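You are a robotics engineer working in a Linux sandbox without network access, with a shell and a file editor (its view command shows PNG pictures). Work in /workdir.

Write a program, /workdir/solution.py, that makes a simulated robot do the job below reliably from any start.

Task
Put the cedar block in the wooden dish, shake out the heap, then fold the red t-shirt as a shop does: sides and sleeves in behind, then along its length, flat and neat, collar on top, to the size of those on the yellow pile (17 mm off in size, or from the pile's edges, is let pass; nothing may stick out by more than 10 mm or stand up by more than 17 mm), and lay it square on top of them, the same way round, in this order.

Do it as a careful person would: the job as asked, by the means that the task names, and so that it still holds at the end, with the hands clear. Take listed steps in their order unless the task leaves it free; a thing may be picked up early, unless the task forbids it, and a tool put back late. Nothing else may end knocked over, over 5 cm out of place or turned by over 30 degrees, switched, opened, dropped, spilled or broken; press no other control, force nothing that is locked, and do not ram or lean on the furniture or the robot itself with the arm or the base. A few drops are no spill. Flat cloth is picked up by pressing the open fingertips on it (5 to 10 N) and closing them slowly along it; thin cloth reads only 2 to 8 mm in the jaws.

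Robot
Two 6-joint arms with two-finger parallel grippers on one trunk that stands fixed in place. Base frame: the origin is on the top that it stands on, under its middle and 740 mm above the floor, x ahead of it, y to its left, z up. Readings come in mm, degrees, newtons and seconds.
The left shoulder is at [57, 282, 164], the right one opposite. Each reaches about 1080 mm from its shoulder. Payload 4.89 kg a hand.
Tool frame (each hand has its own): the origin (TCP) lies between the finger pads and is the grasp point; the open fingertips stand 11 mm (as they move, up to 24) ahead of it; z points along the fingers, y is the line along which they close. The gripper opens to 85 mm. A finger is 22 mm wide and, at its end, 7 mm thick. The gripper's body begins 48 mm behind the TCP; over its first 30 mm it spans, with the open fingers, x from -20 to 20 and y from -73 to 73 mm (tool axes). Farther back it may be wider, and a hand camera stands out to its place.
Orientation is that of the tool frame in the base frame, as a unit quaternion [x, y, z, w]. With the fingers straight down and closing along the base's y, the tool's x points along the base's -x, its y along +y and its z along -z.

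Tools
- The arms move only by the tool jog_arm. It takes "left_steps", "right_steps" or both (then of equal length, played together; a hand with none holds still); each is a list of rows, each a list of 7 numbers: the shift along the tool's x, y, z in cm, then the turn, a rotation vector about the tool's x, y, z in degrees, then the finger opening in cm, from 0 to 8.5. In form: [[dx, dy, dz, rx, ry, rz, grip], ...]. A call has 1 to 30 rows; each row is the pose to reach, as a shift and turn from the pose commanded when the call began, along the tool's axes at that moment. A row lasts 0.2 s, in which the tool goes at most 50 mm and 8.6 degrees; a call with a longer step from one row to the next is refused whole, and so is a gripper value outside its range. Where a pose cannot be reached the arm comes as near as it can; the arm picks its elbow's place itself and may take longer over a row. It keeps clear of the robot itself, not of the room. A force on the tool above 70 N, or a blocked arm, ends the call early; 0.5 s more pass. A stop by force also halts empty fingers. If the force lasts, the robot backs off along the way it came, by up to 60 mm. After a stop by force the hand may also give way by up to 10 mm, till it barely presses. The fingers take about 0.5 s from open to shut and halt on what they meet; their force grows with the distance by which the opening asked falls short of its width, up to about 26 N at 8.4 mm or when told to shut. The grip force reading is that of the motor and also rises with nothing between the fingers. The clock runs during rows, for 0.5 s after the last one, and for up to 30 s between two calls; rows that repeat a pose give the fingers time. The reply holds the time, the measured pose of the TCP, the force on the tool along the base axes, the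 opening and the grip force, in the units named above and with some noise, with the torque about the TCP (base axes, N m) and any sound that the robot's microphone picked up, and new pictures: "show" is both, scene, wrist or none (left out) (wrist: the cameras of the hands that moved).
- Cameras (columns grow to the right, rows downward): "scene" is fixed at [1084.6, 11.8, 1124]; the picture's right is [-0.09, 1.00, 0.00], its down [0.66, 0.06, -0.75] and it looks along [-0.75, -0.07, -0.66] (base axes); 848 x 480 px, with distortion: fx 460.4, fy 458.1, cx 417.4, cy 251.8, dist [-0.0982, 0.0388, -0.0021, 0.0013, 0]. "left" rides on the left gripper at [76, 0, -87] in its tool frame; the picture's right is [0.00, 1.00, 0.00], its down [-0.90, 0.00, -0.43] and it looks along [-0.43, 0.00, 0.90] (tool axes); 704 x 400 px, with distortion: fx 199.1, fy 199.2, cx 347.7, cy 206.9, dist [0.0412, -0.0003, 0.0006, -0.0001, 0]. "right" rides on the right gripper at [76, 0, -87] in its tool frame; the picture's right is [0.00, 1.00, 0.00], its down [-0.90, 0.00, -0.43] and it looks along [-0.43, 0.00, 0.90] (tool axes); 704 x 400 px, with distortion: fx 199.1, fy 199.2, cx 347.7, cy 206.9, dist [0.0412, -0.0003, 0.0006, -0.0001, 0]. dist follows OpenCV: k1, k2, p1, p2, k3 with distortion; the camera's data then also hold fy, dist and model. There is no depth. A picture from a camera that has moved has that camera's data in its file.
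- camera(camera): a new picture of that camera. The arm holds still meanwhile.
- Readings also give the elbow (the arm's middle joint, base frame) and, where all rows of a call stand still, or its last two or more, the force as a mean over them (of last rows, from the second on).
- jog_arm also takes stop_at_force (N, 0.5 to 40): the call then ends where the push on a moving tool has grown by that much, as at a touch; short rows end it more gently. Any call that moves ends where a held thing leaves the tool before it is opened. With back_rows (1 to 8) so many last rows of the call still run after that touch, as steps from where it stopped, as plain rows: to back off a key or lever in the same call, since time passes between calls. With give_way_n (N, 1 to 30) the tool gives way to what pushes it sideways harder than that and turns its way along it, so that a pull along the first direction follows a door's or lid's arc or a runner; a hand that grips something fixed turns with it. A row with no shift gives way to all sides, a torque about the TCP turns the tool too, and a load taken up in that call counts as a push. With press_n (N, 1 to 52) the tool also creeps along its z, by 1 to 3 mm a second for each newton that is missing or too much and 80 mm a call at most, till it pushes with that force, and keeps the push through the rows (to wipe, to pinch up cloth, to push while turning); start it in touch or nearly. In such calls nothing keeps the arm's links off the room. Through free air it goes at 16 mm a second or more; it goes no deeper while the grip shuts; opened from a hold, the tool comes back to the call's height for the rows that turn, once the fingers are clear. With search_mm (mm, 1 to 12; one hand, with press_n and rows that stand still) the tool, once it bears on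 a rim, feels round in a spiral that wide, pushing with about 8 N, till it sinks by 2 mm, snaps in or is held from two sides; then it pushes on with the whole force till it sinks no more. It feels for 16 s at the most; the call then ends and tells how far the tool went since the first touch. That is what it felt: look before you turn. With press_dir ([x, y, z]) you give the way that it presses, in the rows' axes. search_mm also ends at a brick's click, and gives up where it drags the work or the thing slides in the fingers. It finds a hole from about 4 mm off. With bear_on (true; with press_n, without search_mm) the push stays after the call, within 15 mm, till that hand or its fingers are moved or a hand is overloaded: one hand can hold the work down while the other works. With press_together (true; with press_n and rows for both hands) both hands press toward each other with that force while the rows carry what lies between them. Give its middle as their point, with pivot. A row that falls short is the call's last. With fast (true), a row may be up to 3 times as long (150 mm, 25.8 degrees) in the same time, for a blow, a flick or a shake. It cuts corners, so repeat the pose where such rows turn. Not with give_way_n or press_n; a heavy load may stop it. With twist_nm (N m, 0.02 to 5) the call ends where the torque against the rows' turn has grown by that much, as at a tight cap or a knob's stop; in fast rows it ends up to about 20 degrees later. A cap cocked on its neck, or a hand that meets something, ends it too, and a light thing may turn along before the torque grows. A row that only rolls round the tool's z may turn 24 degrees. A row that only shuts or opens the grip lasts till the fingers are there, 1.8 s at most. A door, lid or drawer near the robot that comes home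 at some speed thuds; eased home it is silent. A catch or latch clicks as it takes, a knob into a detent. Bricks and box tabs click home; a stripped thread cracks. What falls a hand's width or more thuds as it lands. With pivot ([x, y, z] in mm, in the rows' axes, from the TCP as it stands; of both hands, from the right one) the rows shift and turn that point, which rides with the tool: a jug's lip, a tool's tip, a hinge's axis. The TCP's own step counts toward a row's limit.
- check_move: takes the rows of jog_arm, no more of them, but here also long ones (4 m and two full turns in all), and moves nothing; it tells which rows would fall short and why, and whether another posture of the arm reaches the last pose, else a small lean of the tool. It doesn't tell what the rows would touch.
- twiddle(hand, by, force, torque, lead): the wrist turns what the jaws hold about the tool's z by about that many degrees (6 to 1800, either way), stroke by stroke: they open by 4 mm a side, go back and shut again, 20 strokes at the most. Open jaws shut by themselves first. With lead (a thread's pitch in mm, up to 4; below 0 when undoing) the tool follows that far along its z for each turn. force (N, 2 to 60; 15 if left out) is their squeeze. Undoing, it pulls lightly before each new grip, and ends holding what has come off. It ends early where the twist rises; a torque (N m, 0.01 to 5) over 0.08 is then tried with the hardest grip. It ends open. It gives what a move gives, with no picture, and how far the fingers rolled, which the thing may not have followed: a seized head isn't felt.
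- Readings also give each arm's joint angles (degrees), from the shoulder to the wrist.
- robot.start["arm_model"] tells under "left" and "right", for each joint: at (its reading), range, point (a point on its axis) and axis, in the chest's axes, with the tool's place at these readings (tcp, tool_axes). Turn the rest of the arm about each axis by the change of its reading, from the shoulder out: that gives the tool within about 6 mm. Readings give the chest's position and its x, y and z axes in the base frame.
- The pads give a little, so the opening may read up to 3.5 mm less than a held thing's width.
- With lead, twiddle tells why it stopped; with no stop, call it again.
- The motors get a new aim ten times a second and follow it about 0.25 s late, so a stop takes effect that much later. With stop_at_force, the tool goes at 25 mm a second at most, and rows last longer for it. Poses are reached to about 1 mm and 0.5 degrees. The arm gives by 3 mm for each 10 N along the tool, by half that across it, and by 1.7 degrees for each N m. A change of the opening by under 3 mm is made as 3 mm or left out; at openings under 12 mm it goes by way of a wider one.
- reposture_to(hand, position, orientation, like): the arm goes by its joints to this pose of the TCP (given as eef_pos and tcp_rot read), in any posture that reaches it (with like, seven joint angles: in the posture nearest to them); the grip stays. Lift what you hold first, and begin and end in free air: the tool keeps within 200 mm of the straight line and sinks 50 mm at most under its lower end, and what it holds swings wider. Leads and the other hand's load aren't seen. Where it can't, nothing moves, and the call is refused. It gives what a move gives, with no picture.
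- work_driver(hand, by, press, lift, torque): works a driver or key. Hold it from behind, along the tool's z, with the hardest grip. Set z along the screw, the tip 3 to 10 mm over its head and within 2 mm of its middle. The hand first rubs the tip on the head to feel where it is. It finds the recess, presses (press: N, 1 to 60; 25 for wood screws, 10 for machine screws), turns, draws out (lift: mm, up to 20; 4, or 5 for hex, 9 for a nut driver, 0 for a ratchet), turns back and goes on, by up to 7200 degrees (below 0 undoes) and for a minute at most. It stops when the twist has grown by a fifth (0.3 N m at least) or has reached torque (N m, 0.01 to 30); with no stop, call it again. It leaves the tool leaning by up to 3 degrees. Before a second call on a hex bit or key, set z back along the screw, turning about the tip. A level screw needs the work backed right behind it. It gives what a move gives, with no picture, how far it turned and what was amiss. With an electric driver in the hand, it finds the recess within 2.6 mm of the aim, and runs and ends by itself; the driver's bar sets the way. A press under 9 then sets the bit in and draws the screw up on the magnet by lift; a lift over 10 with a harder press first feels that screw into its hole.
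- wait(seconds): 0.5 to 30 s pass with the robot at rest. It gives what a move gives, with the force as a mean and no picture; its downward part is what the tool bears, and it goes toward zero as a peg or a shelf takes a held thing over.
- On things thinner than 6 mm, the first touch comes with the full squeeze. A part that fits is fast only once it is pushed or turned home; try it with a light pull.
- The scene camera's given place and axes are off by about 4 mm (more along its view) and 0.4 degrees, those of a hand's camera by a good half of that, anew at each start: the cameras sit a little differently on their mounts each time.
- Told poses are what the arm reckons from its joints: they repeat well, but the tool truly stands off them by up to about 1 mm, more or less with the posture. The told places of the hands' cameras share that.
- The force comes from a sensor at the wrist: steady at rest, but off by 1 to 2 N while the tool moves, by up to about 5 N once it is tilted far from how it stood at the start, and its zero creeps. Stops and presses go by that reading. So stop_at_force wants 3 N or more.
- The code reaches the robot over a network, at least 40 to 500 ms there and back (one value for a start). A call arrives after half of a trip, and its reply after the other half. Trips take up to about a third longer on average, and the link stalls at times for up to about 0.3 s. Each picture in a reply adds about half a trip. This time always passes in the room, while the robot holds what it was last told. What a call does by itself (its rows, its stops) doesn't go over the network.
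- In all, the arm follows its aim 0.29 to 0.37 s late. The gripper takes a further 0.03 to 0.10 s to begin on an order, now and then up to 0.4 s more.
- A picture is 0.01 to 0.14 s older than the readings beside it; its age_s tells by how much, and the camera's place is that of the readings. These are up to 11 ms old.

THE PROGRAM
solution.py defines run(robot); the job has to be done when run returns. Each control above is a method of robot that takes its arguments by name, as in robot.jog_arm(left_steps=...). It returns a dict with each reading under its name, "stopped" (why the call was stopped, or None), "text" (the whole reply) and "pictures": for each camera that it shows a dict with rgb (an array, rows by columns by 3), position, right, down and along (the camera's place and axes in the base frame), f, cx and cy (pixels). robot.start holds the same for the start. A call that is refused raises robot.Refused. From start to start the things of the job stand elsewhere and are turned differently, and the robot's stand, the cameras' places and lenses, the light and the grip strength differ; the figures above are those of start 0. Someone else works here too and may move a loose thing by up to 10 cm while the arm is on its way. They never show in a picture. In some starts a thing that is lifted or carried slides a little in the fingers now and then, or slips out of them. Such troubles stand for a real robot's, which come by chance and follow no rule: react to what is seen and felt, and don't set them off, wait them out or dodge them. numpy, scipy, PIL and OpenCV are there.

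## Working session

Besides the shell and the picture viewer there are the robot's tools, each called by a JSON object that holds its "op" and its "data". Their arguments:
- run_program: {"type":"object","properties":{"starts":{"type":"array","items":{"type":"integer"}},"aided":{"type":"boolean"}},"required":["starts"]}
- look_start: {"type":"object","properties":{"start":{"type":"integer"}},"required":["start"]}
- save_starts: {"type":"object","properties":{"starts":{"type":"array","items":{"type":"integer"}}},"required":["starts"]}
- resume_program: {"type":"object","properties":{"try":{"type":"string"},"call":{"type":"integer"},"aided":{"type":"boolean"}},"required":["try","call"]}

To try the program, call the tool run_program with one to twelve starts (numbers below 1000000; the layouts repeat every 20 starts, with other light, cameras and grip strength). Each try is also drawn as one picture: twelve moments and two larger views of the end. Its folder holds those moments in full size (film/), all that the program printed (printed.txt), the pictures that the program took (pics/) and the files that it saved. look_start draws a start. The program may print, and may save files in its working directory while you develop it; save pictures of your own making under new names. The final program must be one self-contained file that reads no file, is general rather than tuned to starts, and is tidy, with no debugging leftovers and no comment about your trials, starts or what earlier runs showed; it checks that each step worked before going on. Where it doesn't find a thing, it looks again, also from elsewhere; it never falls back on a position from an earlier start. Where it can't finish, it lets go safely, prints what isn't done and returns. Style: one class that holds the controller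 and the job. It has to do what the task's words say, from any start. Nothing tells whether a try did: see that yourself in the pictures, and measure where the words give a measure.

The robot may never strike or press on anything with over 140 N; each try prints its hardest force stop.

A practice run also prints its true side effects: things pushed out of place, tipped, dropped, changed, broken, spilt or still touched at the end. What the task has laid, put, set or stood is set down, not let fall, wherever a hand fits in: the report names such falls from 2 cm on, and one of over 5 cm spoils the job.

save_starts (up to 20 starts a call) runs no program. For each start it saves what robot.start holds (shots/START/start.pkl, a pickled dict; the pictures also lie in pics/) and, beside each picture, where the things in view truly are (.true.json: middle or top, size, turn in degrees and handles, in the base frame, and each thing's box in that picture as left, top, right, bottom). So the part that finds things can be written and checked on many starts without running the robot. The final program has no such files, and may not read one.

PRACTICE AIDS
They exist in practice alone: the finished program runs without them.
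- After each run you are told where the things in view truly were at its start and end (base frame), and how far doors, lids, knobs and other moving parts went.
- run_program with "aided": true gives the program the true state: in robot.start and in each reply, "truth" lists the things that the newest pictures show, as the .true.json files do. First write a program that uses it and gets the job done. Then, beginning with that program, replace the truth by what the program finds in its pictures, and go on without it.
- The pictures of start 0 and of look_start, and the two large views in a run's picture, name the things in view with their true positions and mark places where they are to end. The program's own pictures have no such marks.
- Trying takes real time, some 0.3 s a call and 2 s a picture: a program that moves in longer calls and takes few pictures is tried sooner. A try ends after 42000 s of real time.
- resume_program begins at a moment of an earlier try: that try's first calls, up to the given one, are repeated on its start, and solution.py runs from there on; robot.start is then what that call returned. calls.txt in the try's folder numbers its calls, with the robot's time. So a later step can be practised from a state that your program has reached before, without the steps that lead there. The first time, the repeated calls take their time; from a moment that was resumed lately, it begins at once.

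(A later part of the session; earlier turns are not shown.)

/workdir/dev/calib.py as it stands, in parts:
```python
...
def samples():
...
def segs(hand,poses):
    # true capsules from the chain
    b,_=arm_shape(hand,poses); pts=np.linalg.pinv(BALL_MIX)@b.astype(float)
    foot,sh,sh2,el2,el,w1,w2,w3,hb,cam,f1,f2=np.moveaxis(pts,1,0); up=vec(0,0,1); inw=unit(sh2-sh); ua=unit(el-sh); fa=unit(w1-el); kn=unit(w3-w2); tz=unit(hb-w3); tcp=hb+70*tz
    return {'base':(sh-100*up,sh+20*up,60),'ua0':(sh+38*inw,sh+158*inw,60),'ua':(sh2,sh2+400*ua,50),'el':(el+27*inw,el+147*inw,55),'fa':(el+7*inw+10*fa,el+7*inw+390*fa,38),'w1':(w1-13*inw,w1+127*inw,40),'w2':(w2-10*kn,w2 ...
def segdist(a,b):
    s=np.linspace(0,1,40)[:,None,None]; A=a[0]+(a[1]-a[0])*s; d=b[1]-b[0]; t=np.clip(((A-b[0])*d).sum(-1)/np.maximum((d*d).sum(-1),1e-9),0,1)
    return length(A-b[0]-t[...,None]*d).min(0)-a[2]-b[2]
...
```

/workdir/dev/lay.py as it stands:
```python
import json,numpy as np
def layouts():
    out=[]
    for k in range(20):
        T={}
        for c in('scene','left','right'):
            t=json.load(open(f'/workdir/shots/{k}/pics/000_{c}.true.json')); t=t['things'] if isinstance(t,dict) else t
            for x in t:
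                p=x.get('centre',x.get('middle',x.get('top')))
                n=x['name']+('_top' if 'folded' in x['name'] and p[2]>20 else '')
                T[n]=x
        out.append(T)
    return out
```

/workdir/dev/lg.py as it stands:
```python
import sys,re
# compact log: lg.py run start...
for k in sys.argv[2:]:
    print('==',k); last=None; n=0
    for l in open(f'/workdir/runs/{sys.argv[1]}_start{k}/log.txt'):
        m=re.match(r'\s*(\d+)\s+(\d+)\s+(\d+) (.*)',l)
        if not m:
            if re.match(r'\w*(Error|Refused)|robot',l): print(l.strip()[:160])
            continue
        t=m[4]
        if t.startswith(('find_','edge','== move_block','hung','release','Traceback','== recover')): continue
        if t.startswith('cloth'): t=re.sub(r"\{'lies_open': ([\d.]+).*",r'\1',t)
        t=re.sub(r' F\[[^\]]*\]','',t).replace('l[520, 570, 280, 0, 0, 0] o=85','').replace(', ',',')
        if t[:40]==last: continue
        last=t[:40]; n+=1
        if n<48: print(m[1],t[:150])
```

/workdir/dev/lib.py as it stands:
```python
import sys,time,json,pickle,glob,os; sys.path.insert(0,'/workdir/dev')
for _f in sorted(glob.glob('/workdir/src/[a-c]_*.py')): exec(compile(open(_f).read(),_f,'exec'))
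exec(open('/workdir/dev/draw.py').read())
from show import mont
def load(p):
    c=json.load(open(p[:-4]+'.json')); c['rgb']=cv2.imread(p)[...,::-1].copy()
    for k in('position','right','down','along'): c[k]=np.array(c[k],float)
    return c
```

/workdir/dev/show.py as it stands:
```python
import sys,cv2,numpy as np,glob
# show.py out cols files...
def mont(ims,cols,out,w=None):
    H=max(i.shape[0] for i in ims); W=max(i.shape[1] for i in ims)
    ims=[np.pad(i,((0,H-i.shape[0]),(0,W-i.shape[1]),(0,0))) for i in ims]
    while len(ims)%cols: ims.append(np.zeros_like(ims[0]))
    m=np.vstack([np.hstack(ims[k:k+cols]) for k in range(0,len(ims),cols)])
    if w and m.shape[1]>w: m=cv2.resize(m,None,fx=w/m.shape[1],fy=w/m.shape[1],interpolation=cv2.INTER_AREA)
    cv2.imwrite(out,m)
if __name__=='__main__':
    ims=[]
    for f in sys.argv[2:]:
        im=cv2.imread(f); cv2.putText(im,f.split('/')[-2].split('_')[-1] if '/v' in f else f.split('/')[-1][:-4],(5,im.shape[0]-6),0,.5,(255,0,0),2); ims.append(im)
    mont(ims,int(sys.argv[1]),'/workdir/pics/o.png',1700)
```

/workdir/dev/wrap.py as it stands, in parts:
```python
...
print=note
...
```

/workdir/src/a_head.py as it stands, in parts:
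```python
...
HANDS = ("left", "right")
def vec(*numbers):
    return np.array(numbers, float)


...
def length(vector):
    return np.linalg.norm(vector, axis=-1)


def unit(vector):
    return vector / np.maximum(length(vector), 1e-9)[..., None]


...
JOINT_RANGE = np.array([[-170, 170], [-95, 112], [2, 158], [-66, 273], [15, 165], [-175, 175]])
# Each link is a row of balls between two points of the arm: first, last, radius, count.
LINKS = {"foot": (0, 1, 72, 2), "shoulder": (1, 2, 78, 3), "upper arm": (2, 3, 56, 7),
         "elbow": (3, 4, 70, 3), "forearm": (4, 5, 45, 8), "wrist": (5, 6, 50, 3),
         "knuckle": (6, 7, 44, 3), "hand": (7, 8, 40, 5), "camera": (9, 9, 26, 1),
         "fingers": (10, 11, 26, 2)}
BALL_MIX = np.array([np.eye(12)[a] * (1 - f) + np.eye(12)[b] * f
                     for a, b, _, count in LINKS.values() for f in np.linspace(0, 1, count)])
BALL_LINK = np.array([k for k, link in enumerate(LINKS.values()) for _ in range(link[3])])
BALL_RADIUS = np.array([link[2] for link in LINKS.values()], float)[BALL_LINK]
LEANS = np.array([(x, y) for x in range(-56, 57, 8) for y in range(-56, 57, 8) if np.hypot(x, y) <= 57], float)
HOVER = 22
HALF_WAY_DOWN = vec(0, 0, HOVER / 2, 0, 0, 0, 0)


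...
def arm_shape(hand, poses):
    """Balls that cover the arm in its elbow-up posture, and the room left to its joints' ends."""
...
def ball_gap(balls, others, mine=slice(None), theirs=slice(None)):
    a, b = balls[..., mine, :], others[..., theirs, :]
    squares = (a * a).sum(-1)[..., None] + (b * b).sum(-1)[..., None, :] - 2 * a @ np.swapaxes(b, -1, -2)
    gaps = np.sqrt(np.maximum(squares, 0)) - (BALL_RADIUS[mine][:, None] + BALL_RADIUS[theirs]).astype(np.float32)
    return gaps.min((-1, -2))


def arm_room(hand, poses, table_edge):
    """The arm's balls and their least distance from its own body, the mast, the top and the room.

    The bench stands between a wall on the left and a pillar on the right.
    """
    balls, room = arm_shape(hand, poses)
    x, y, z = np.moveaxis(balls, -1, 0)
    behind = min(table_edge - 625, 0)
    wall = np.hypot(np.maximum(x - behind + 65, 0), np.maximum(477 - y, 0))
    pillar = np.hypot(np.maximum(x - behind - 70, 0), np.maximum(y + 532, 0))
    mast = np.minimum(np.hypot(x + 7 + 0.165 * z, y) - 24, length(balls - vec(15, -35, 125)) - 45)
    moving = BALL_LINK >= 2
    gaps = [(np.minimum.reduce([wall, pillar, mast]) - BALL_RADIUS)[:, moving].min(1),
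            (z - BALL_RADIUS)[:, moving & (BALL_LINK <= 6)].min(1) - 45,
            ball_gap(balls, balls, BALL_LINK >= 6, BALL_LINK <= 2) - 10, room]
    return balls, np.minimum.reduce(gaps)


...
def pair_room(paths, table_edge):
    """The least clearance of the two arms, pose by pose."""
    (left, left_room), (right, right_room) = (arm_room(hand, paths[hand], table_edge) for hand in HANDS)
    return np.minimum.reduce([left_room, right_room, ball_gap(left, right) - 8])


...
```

```bash
cd /workdir && cat > /tmp/t.py <<'E'
__name__='x'
exec(open('/workdir/dev/calib.py').read())
S,_=samples(); A=[s for s in S if s[0]==0 and 'other arm' in s[3]]
P={h:np.array([s[2][h] for s in A]) for h in HANDS}; G={h:segs(h,P[h]) for h in HANDS}
rows=[]
for h in HANDS:
    o=HANDS[h=='left']
    names=[(a,b) for a in G[h] for b in G[o]]; D=np.array([segdist(G[h][a],G[o][b]) for a,b in names]); k=D.argmin(0)
    for i,j in enumerate(k):
        a,b=names[j]
        if a in('ua','ua0','el','fa') and b not in('cam',):
            sh2=G[h]['ua'][0][i]; ua=unit(G[h]['ua'][1][i]-sh2); inw=unit(G[h]['ua0'][1][i]-G[h]['ua0'][0][i]); fw=np.cross(inw,ua)*(1 if h=='right' else -1)
            s=np.linspace(0,1,40)[:,None]; X=G[h][a][0][i]+(G[h][a][1][i]-G[h][a][0][i])*s; Y=G[o][b][0][i]+(G[o][b][1][i]-G[o][b][0][i])*s
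            d=length(X[:,None]-Y); p,q=np.unravel_index(d.argmin(),d.shape); y=Y[q]+unit(X[p]-Y[q])*G[o][b][2]-(sh2-138*inw)
            rows.append((y@ua,y@inw,y@fw,D[j,i],a,b,h))
im=np.full((520,1500,3),255,np.uint8); col={'w2':(255,0,0),'w3':(0,160,0),'grip':(0,0,255),'fing':(0,180,255),'w1':(255,0,255)}
for u,i,f,d,a,b,h in rows:
    c=col.get(b,(0,0,0)); cv2.circle(im,(int(120+u),int(330-i)),3,c,-1 if h=='right' else 1)
    if a in('ua','el'): cv2.circle(im,(int(950+f*1.4),int(420-i*1.4)),3,c,-1 if u<330 else 1)
    cv2.circle(im,(int(1250+u*.4),int(300-d*3)),3,c,-1)
cv2.line(im,(120,330-138),(545,330-138),0);cv2.line(im,(120,330),(120,330-138),0);cv2.line(im,(545,330),(545,330-138),0); cv2.circle(im,(950,int(420-138*1.4)),70,0); cv2.line(im,(1200,300),(1500,300),0)
cv2.imwrite('/workdir/pics/o.png',im)
E
python3 /tmp/t.py
```

```text
(no output)
```

View /workdir/pics/o.png

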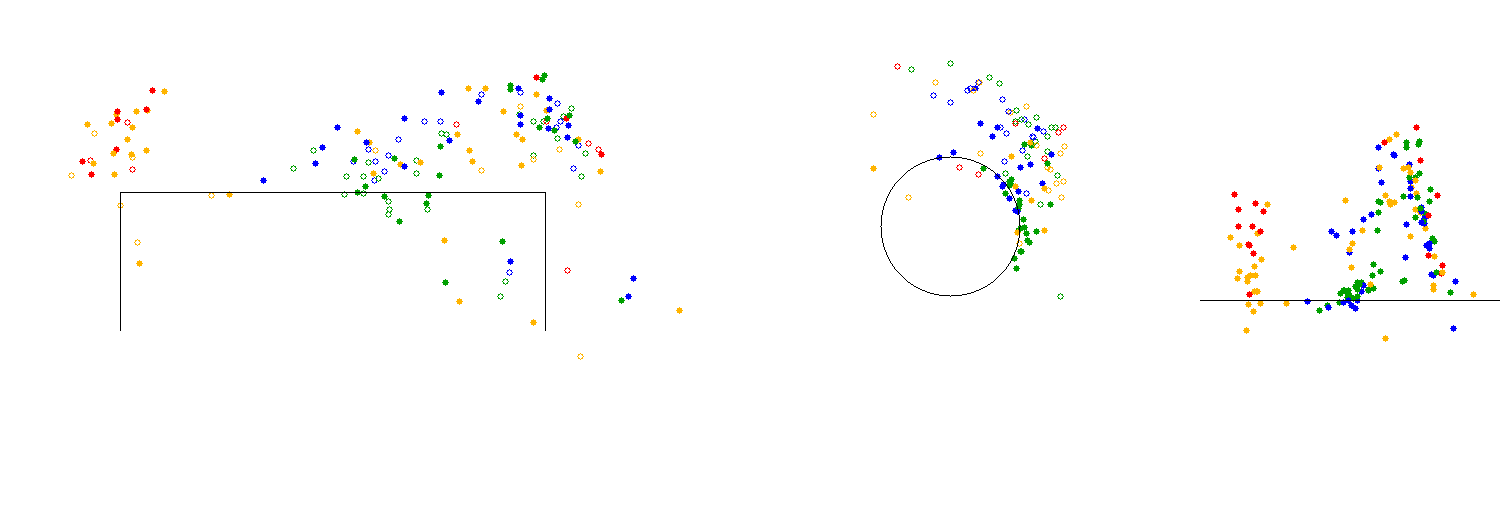

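```bash
cd /workdir && cat > dev/fit.py <<'E'
__name__='x'
exec(open('/workdir/dev/calib.py').read())
from scipy.optimize import least_squares
S,_=samples(); PINV=np.linalg.pinv(BALL_MIX)
pts={h:PINV@arm_shape(h,np.array([s[2][h] for s in S]))[0].astype(float) for h in HANDS}
kind=np.array([s[0] for s in S]); hit=np.array([s[3]!='none' for s in S]); mv=np.array([s[1] for s in S])
# first,last,from,to,r0,r1,count
L={"foot":(0,1,0,1,72,72,2),"shoulder":(1,2,0,1.05,78,78,3),"upper arm":(2,3,.2,.85,52,70,6),"elbow":(4,3,0,1.15,65,88,4),"forearm":(4,5,.15,.9,48,42,7),"wrist":(5,6,0,1,50,50,3),
   "knuckle":(6,7,.3,1,42,42,3),"hand":(7,8,.2,1,42,42,5),"camera":(9,9,0,0,24,24,1),"fingers":(10,11,0,1,26,26,2)}
N=list(L); x0=np.array([L[n][2:6] for n in N],float); x0[:,:2]*=200; cnt=[L[n][6] for n in N]; link=np.repeat(np.arange(len(N)),cnt)
def balls(x):
    mix=np.array([np.eye(12)[L[n][0]]*(1-f)+np.eye(12)[L[n][1]]*f for n,r in zip(N,x) for f in np.linspace(r[0],r[1],L[n][6])/200])
    return {h:mix@pts[h] for h in HANDS},np.concatenate([np.linspace(r[2],r[3],c) for r,c in zip(x,cnt)])
def pg(a,b,r,m=slice(None),t=slice(None)): return (length(a[:,m,None]-b[:,None,t])-r[m][:,None]-r[t]).reshape(len(a),-1)
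def arm(x):
    B,r=balls(x); k=kind==0; return pg(B['left'][k],B['right'][k],r).min(1)
def loss(g,h): return np.where(h,np.where(g>0,g*3.5,g),np.minimum(g,0)*.7)
res=least_squares(lambda v:np.r_[loss(arm(v.reshape(-1,4)),hit[kind==0]),(v-x0.ravel())*1.0],x0.ravel(),loss='soft_l1',f_scale=25,max_nfev=40,diff_step=1e-2); x=res.x.reshape(-1,4)
for n,r in zip(N,x): print(n,(r[:2]/200).round(2),r[2:].round())
for v in(x0,x):
    g=arm(v); print(np.percentile(g[hit[kind==0]],[1,10,50,90,97,99,100]).round(),np.percentile(g[~hit[kind==0]],[0,10,50]).round())
B,r=balls(x); k=kind>0; b=np.where((mv=='left')[:,None,None],B['left'],B['right'])[k]; X,Y,Z=np.moveaxis(b,-1,0); m=link>=2
parts=np.stack([(np.hypot(X+7+.165*Z,Y)-24-r)[:,m].min(1),(length(b-vec(15,-35,125))-45-r)[:,m].min(1),pg(b,b,r,link>=6,link<=2).min(1)],1)
for j,n in enumerate(('mast','lump','self')):
    s=parts.argmin(1)==j
    for hh in(True,False):
        q=parts[s&(hit[k]==hh),j]; print(n,hh,len(q),len(q) and np.percentile(q,[1,10,50,90,97,100]).round())
pickle.dump((b,r,link,hit[k],parts),open('/tmp/body.pkl','wb'))
E
python3 dev/fit.py
```

```text
foot [0. 1.] [72. 72.]
shoulder [0.   1.08] [83. 93.]
upper arm [0.29 0.9 ] [ 20. 102.]
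elbow [0.   1.55] [65. 46.]
forearm [0.16 1.03] [50. 58.]
wrist [-0.02  0.78] [55. 76.]
knuckle [0.3  0.96] [30. 51.]
hand [0.2  1.35] [43. 35.]
camera [0. 0.] [19. 24.]
fingers [-0.01  1.04] [15. 13.]
[-26. -15.  -2.  16.  25.  36.  59.] [-44. -29. -25.]
[-27. -18.  -7.   3.   8.  11.  19.] [-32. -22. -13.]
mast True 247 [-43. -20.  -8.   3.   9.  16.]
mast False 39 [-28. -23. -19. -11.   5.   9.]
lump True 99 [-58. -42. -13.   1.   6.   9.]
lump False 308 [-54. -38. -17. -14. -13. -12.]
self True 249 [-27. -21. -12.  -1.   3.  10.]
self False 3 [-37. -35. -25. -24. -24. -24.]
```

```bash
cd /workdir && sed -i 's/^L={.*/L={"foot":(0,1,0,1,72,72,2),"shoulder":(1,2,0,1.08,80,92,3),"upper arm":(2,3,.2,.52,50,52,3),"cap":(2,3,.66,.92,72,100,3),"elbow":(4,3,0,.6,65,70,2),"forearm":(4,5,.15,.9,50,52,7),"wrist":(5,6,0,.8,55,70,3),/; s/^   "knuckle".*/   "knuckle":(6,7,.45,1,38,48,2),"hand":(7,8,.2,1.25,42,36,6),"camera":(9,9,0,0,22,22,1),"fingers":(10,11,0,1,18,18,2)}/; s/link>=6/link>=7/; s/(v-x0.ravel())\*1.0/(v-x0.ravel())*3/' dev/fit.py && python3 dev/fit.py && cat > /tmp/t.py <<'E'
exec(open('/workdir/dev/lib.py').read())
from scipy.optimize import least_squares
b,r,link,hit,parts=pickle.load(open('/tmp/body.pkl','rb')); m=link>=2; X,Y,Z=np.moveaxis(b,-1,0)
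def g(v): return np.stack([(np.hypot(X-v[0]-v[1]/500*Z,Y-v[2])-v[3]-v[8]/500*Z-r)[:,m].min(1),(length(b-v[4:7])-v[7]-r)[:,m].min(1),parts[:,2]+10],1)
def loss(g,h): return np.where(h,np.where(g>0,g*3,g),np.minimum(g,0)*.7)
v0=vec(-7,-80,0,24,15,-35,125,45,0); res=least_squares(lambda v:np.r_[loss(g(v).min(1),hit),(v-v0)*.1],v0,loss='soft_l1',f_scale=20,diff_step=1e-2); print(res.x.round()); parts2=g(res.x)
for j,n in enumerate(('mast','lump','self')):
    s=parts2.argmin(1)==j
    for hh in(True,False):
        q=parts2[s&(hit==hh),j]; print(n,hh,len(q),len(q) and np.percentile(q,[1,10,50,90,97,100]).round())
im=np.full((760,1400,3),255,np.uint8)
for i in np.flatnonzero(parts[:,2]>0):
    d=np.where(m,np.hypot(X[i]+7+.1*Z[i],Y[i])-r,999); j=d.argmin(); p=b[i,j]-np.r_[unit(b[i,j,:2]-(-7-.1*Z[i,j],0))*r[j],0]; c=(0,0,255) if hit[i] else (0,180,0)
    cv2.circle(im,(int(250+p[0]*2),int(740-p[2])),2,c,-1); cv2.circle(im,(int(700+p[1]*2),int(740-p[2])),2,c,-1); cv2.circle(im,(int(1150+p[1]*3),int(200+p[0]*3+(350 if p[2]<220 else 0))),2,c,-1)
for x in(250,700,1150): cv2.line(im,(x,0),(x,760),0)
cv2.line(im,(1000,200),(1300,200),0);cv2.line(im,(1000,550),(1300,550),0)
cv2.imwrite('/workdir/pics/o.png',im)
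E
python3 /tmp/t.py
```

```text
foot [0. 1.] [72. 72.]
shoulder [0.   1.07] [82. 93.]
upper arm [0.2  0.53] [50. 54.]
cap [0.69 0.89] [ 63. 107.]
elbow [0.  0.6] [65. 70.]
forearm [0.15 0.9 ] [53. 56.]
wrist [0.01 0.79] [65. 75.]
knuckle [0.45 0.96] [37. 51.]
hand [0.19 1.3 ] [42. 38.]
camera [-0. -0.] [20. 22.]
fingers [-0.  1.] [17. 15.]
[-23. -15.  -4.   7.  15.  20.  26.] [-35. -23. -15.]
[-27. -17.  -7.   3.   9.  13.  18.] [-32. -25. -13.]
mast True 246 [-26. -19.  -8.   3.   9.  16.]
mast False 39 [-28. -23. -19. -13.  -1.   7.]
lump True 96 [-58. -40. -13.   1.   5.   8.]
lump False 308 [-55. -38. -18. -14. -14. -13.]
self True 253 [-26. -22. -12.  -1.   2.  11.]
self False 3 [-36. -34. -26. -25. -25. -25.]
[  25. -118.    0.   24.  -31.   -2.  111.   42.   -8.]
mast True 331 [-17. -12.  -5.   2.   9.  16.]
mast False 320 [-12.  -3.  15.  35.  42.  46.]
lump True 11 [-18. -15.  -4.   4.   4.   4.]
lump False 27 [-15.  -8.  14.  44.  46.  47.]
self True 253 [-16. -12.  -2.   9.  12.  21.]
self False 3 [-26. -24. -16. -15. -15. -15.]
```

View /workdir/pics/o.png

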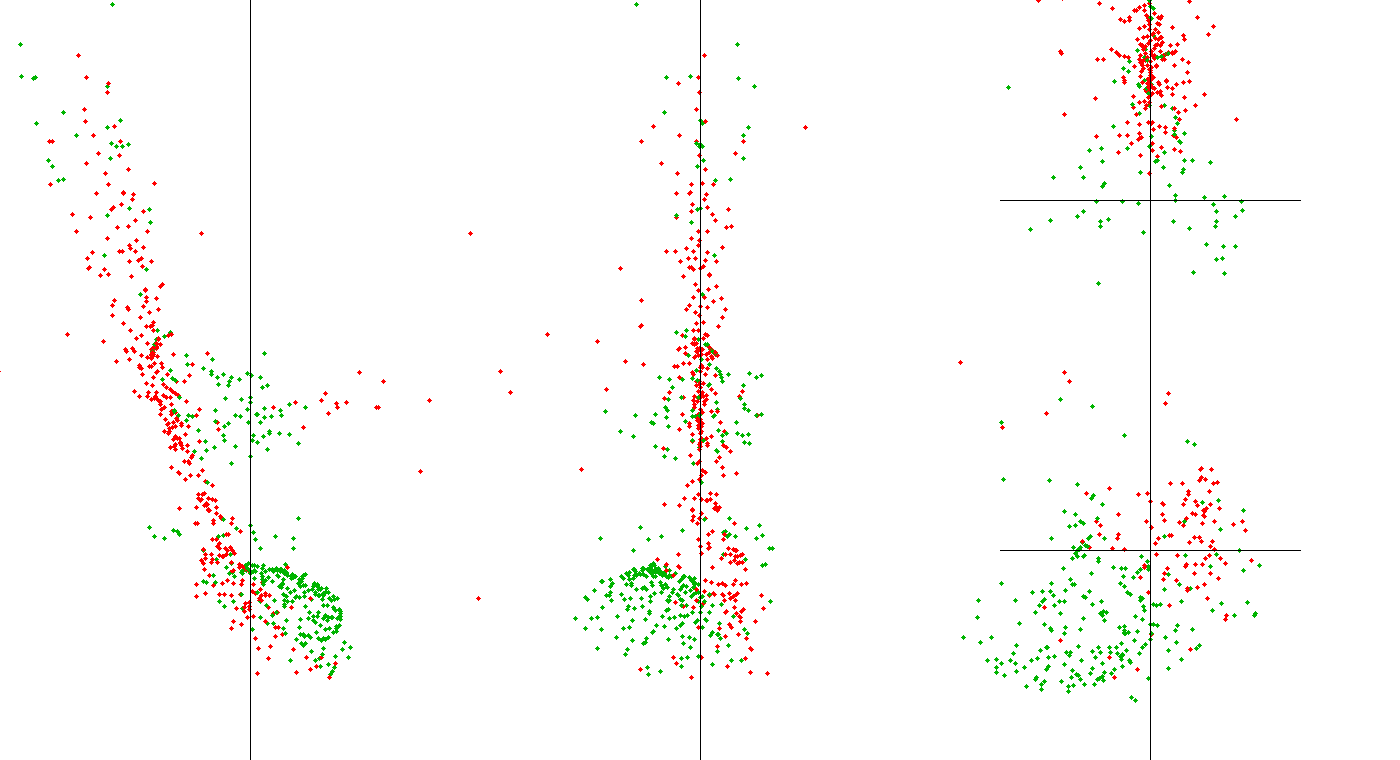

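```bash
cd /workdir && python3 -c "
import cv2,numpy as np,glob,sys
sys.path.insert(0,'dev'); from show import mont
a=cv2.imread('start0/pics/000_scene.png')[20:260,330:560]; a=cv2.resize(a,None,fx=2.2,fy=2.2,interpolation=cv2.INTER_CUBIC)
ims=[a]+[cv2.imread(f) for f in sorted(glob.glob('runs/015_start6/v*.jpg'))[1:6:2]]+[cv2.imread(f) for f in sorted(glob.glob('runs/015_start10/v*.jpg'))[:2]]
mont([cv2.resize(i,None,fx=330/i.shape[0],fy=330/i.shape[0]) for i in ims],3,'pics/o.png')"; grep -h "find_pile\|find_dish {\|edge" runs/015_start{6,10}/log.txt | cut -c1-120
```

```text
  5     4    11 find_dish {'middle': [318, -506], 'angle': 10.4, 'size': [166, 117]}
  5     4    11 find_pile None
  7     6    14 find_pile {'middle': [297, 209], 'angle': 214.3, 'size': [223, 188]}
  7     6    14 edge 468.0
 21    32    52 find_dish {'middle': [321, -503], 'angle': 10.5, 'size': [166, 115]}
  5     7    12 find_dish {'middle': [278, -492], 'angle': 164.1, 'size': [164, 118]}
  5     7    12 find_pile None
  7    10    16 find_pile {'middle': [302, 318], 'angle': 201.8, 'size': [224, 184]}
  7    10    16 edge 472.0
 21    38    51 find_dish {'middle': [278, -494], 'angle': 163.7, 'size': [164, 114]}
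```

View /workdir/pics/o.png

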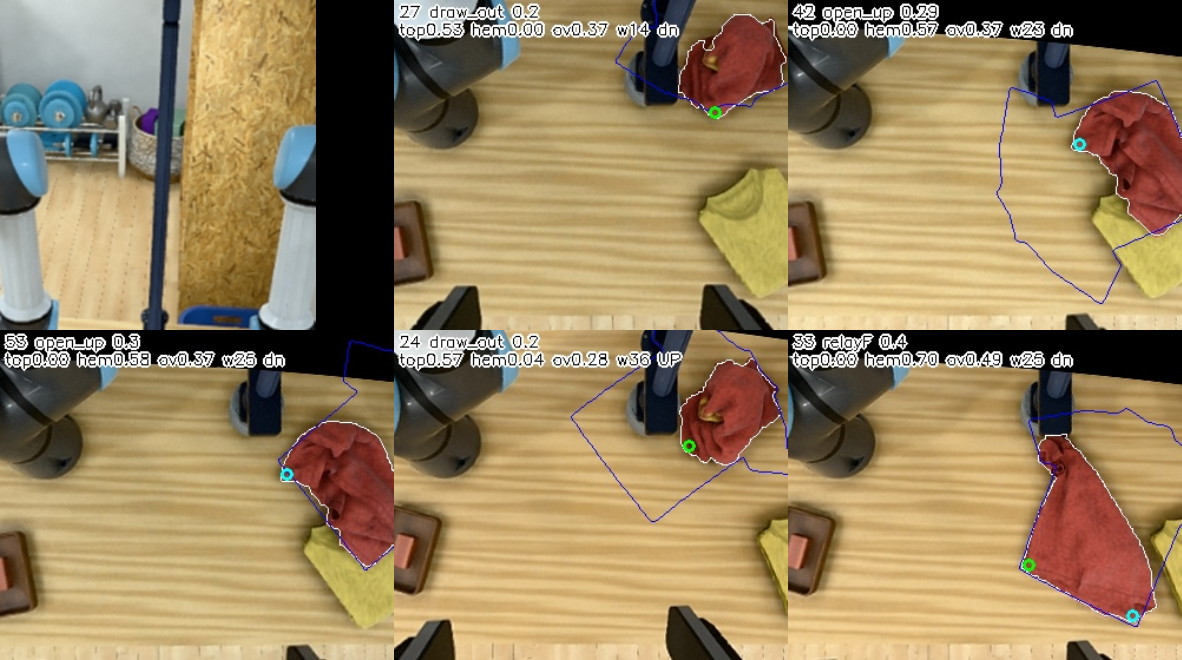

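```bash
cd /workdir && python3 -c "
import cv2,numpy as np,glob,sys
sys.path.insert(0,'dev'); from show import mont
ims=[cv2.resize(cv2.imread('shots/%d/pics/000_scene.png'%k)[190:300,390:520],None,fx=3,fy=3,interpolation=cv2.INTER_CUBIC) for k in (2,10)]
ims.append(cv2.resize(cv2.imread(sorted(glob.glob('runs/015_start10/pics/*right.png'))[-1])[0:165,300:495],None,fx=2,fy=2,interpolation=cv2.INTER_CUBIC))
mont(ims,3,'pics/o.png')"; python3 - <<'E'
import sys; sys.path.insert(0,'/workdir/dev')
from lay import layouts
for k,T in enumerate(layouts()):
    p,d,s=T['folded child t-shirt_top'],T['wooden dish'],T['red t-shirt']
    print(k,'pile',p['centre'][:2],p['yaw']+90,'dish',d.get('top',d.get('centre'))[:2],'heap',s['centre'][:2])
E
```

```text
0 pile [471.0, 262.0] 170.0 dish [442.0, -495.0] heap [159.0, 197.0]
1 pile [417.0, 155.0] 185.0 dish [473.0, -518.0] heap [134.0, 201.0]
2 pile [453.0, 229.0] 183.0 dish [490.0, -513.0] heap [179.0, 98.0]
3 pile [464.0, 272.0] 190.0 dish [519.0, -486.0] heap [130.0, 210.0]
4 pile [421.0, 212.0] 179.0 dish [491.0, -527.0] heap [109.0, 134.0]
5 pile [475.0, 232.0] 183.0 dish [550.0, -510.0] heap [165.0, 203.0]
6 pile [296.0, 211.0] 213.0 dish [325.0, -501.0] heap [-25.0, 161.0]
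7 pile [474.0, 178.0] 179.0 dish [492.0, -519.0] heap [185.0, 87.0]
8 pile [450.0, 224.0] 150.0 dish [479.0, -528.0] heap [102.0, 175.0]
9 pile [441.0, 285.0] 201.0 dish [445.0, -482.0] heap [153.0, 196.0]
10 pile [302.0, 320.0] 201.0 dish [280.0, -494.0] heap [6.0, 150.0]
11 pile [449.0, 255.0] 183.0 dish [449.0, -543.0] heap [129.0, 144.0]
12 pile [446.0, 238.0] 186.0 dish [424.0, -504.0] heap [155.0, 211.0]
13 pile [445.0, 151.0] 163.0 dish [455.0, -487.0] heap [178.0, 212.0]
14 pile [312.0, 278.0] 171.0 dish [363.0, -505.0] heap [6.0, 198.0]
15 pile [331.0, 200.0] 188.0 dish [403.0, -534.0] heap [7.0, 197.0]
16 pile [418.0, 292.0] 179.0 dish [460.0, -565.0] heap [154.0, 205.0]
17 pile [410.0, 300.0] 163.0 dish [440.0, -479.0] heap [162.0, 105.0]
18 pile [434.0, 303.0] 208.0 dish [458.0, -494.0] heap [167.0, 200.0]
19 pile [396.0, 114.0] 187.0 dish [433.0, -483.0] heap [50.0, 160.0]
```

View /workdir/pics/o.png

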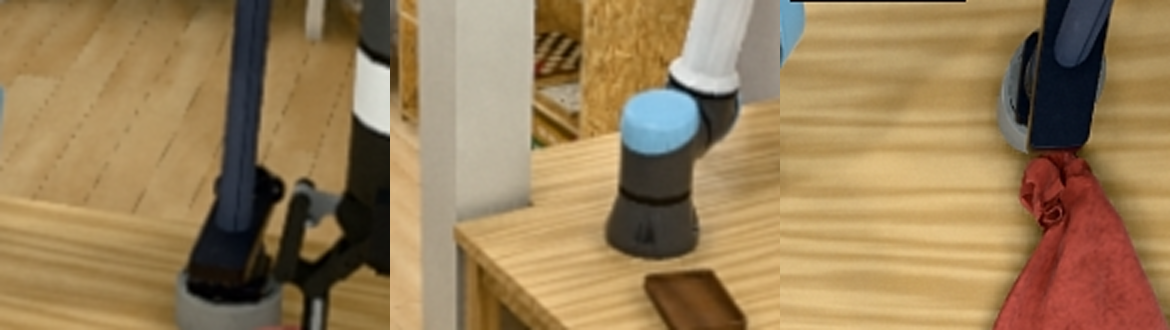

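```bash
cd /workdir && python3 dev/show.py 6 runs/015_start{2,4,13,14,19}/v*.jpg; ls runs/015_start{2,4,13,14,19}/v*.jpg | sed 's/runs.015_//' | tr '\n' ' '; python3 dev/lg.py 015 4 13 14 19 | grep "TEXT\|setback\|==  *[0-9]"
```

```text
start13/v022_draw_out.jpg start13/v031_open_up.jpg start13/v042_open_up.jpg start13/v053_relayF.jpg start13/v066_relayT.jpg start13/v076_look.jpg start14/v022_draw_out.jpg start14/v031_open_up.jpg start14/v042_open_up.jpg start14/v053_relayF.jpg start14/v065_relayT.jpg start14/v075_look.jpg start19/v028_draw_out.jpg start19/v037_open_up.jpg start19/v048_open_up.jpg start19/v058_relayF.jpg start19/v070_relayT.jpg start19/v081_look.jpg start2/v022_draw_out.jpg start2/v031_open_up.jpg start2/v042_open_up.jpg start2/v053_relayF.jpg start2/v065_relayT.jpg start2/v075_look.jpg start4/v024_draw_out.jpg start4/v033_open_up.jpg start4/v044_open_up.jpg start4/v054_open_up.jpg start4/v064_open_up.jpg start4/v074_relayF.jpg start4/v088_relayT.jpg start4/v098_look.jpg == 4
== 13
== 14
== 19
66   TEXT left hand out of reach,approached as far as the arm can: row 5 (row 5: the arm would meet the other arm; short by 23.0 mm and 5.0 degrees)
66 setback: an arm fell short of its pose
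```

View /workdir/pics/o.png

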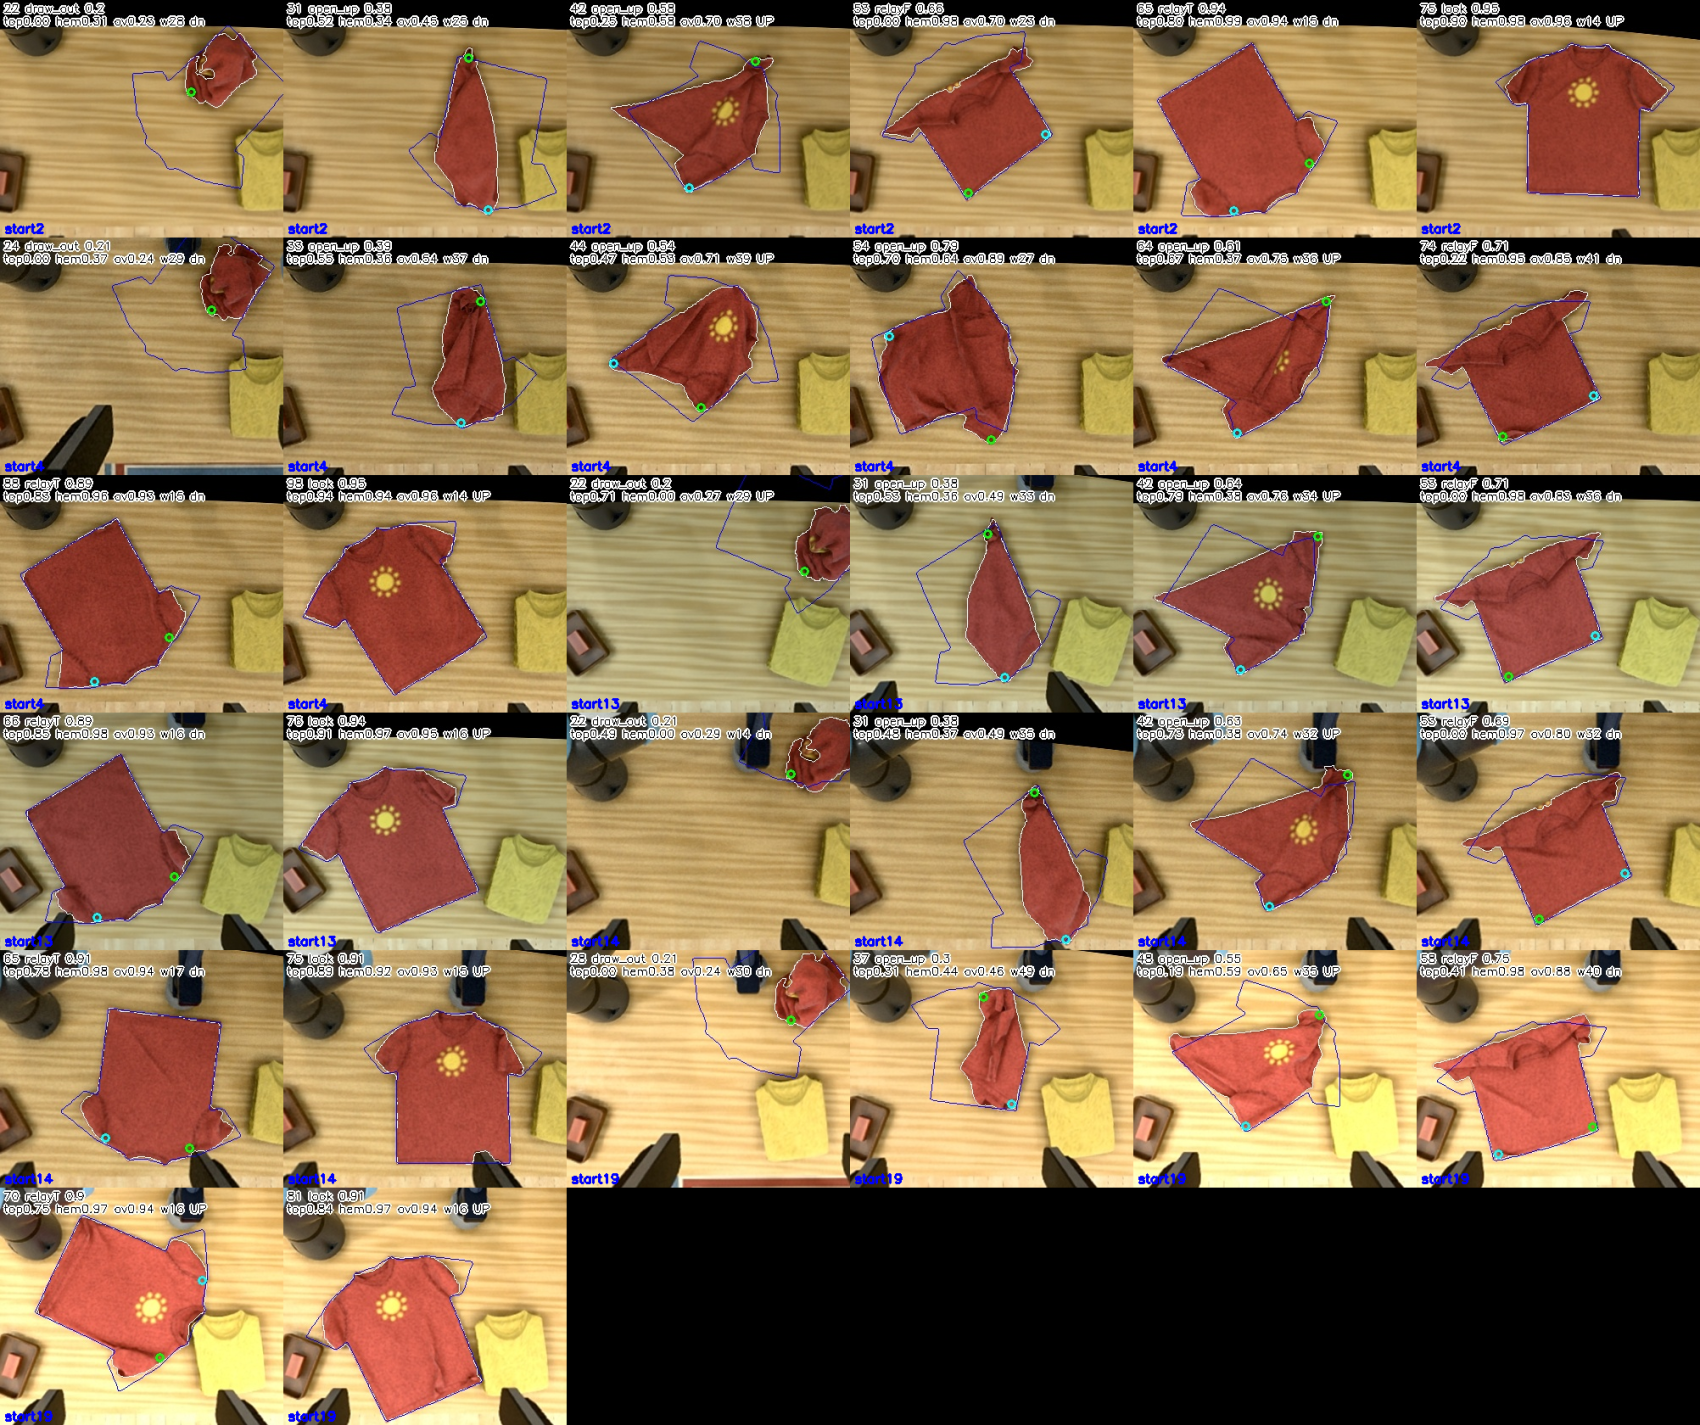

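```bash
cd /workdir && cp -r src /tmp/src_015 && cp -r src dev/src_015 && python3 - <<'E'
import re
s=open('src/a_head.py').read()
a=s.index('# Each link is a row'); b=s.index('LEANS =')
s=s[:a]+'''# Each link is a row of balls between two points of the arm:
# the points, the stretch between them that it covers, the radii at its ends, the count.
LINKS = {"foot": ((0, 1), (0, 1), (72, 72), 2), "shoulder": ((1, 2), (0, 1.07), (82, 93), 3),
         "upper arm": ((2, 3), (0.2, 0.53), (50, 54), 3), "elbow cap": ((2, 3), (0.69, 0.89), (65, 107), 3),
         "elbow": ((4, 3), (0, 0.6), (70, 70), 2), "forearm": ((4, 5), (0.15, 0.9), (52, 56), 7),
         "wrist": ((5, 6), (0, 0.8), (62, 75), 3), "knuckle": ((6, 7), (0.45, 0.96), (40, 51), 2),
         "hand": ((7, 8), (0.2, 1.3), (42, 38), 6), "camera": ((9, 9), (0, 0), (25, 25), 1),
         "fingers": ((10, 11), (0, 1), (22, 22), 2)}
BALL_MIX = np.array([np.eye(12)[a] * (1 - f) + np.eye(12)[b] * f
                     for (a, b), stretch, _, count in LINKS.values() for f in np.linspace(*stretch, count)])
BALL_RADIUS = np.concatenate([np.linspace(*radii, count) for _, _, radii, count in LINKS.values()])
BALL_LINK = np.repeat(np.arange(len(LINKS)), [link[3] for link in LINKS.values()])
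'''+s[b:]
s=s.replace("mast = np.minimum(np.hypot(x + 7 + 0.165 * z, y) - 24, length(balls - vec(15, -35, 125)) - 45)","mast = np.minimum(np.hypot(x - 25 + 0.236 * z, y) - 28, length(balls - vec(0, 0, 50)) - 60)")
s=s.replace("(z - BALL_RADIUS)[:, moving & (BALL_LINK <= 6)].min(1) - 45,","(z - BALL_RADIUS)[:, moving & (BALL_LINK <= 7)].min(1) - 35,")
s=s.replace("ball_gap(balls, balls, BALL_LINK >= 6, BALL_LINK <= 2) - 10, room]","ball_gap(balls, balls, BALL_LINK >= 7, BALL_LINK <= 3), room]")
open('src/a_head.py','w').write(s)
E
cat > /tmp/t.py <<'E'
__name__='x'
exec(open('/workdir/dev/calib.py').read())
S,_=samples(); P={h:np.array([s[2][h] for s in S]) for h in HANDS}; hit=np.array([s[3]!='none' for s in S]); kind=np.array([s[0] for s in S])
for h in HANDS: P[h][:,2]=P[h][:,2]
def room(P):
    (l,a),(r,b)=(arm_shape(h,P[h]) for h in HANDS); out=[ball_gap(l,r)-8]
    for q in(l,r):
        x,y,z=np.moveaxis(q,-1,0); out.append(np.minimum((np.hypot(x-25+.236*z,y)-28-BALL_RADIUS)[:,BALL_LINK>=2].min(1),ball_gap(q,q,BALL_LINK>=7,BALL_LINK<=3)))
    return np.min(out,0)
g=room(P)
for k in(0,1,2): print(k,np.percentile(g[hit&(kind==k)],[1,10,50,90,97,100]).round())
for l,r in(([101,-174,46,-82,0,8,20],[313,-446,52,128,6,0,20]),([124,-167,77,-90,0,6,20],[290,-453,70,120,8,0,20]),([10,-174,42,-38,16,6,20],[242,-356,53,142,16,-8,20]),([126,-159,72,-53,0,0,20],[354,-461,82,127,0,0,20]),([300,0,0,-90,0,0,32],[300,-140,0,90,0,0,32])):
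    print(pair_room({'left':np.array([l],float),'right':np.array([r],float)},625))
E
python3 /tmp/t.py; grep -A30 Traceback runs/015_start10/log.txt | grep "self\.\|line" | tail -12; tail -3 runs/015_start10/calls.txt
```

```text
0 [-38. -27. -17.  -7.  -1.   9.]
1 [-29. -24. -18.  -8.   1.   9.]
2 [-30. -26. -20.  -8.  -1.   4.]
[4.76751709]
[5.81678772]
[7.63842773]
[1.6008606]
[34.67236328]
  File "solution.py", line 858, in relay
    self.pinch(stance if right_way else crossed)
  File "solution.py", line 972, in g
  File "solution.py", line 705, in pinch
    self.travel({**{hand: ASIDE[hand] for hand in HANDS}, **{h: changed(p, HOVER) for h, p in stance.items()}}, "end")
  File "solution.py", line 574, in travel
    self.play(*max(plans, key=lambda plan: plan[1]))
  File "solution.py", line 972, in g
  File "solution.py", line 540, in play
    self.reply = self.robot.jog_arm(**steps, **options)
  File "solution.py", line 954, in f
33 72.4 s camera
34 76.2 s jog_arm
35 79.6 s jog_arm
```

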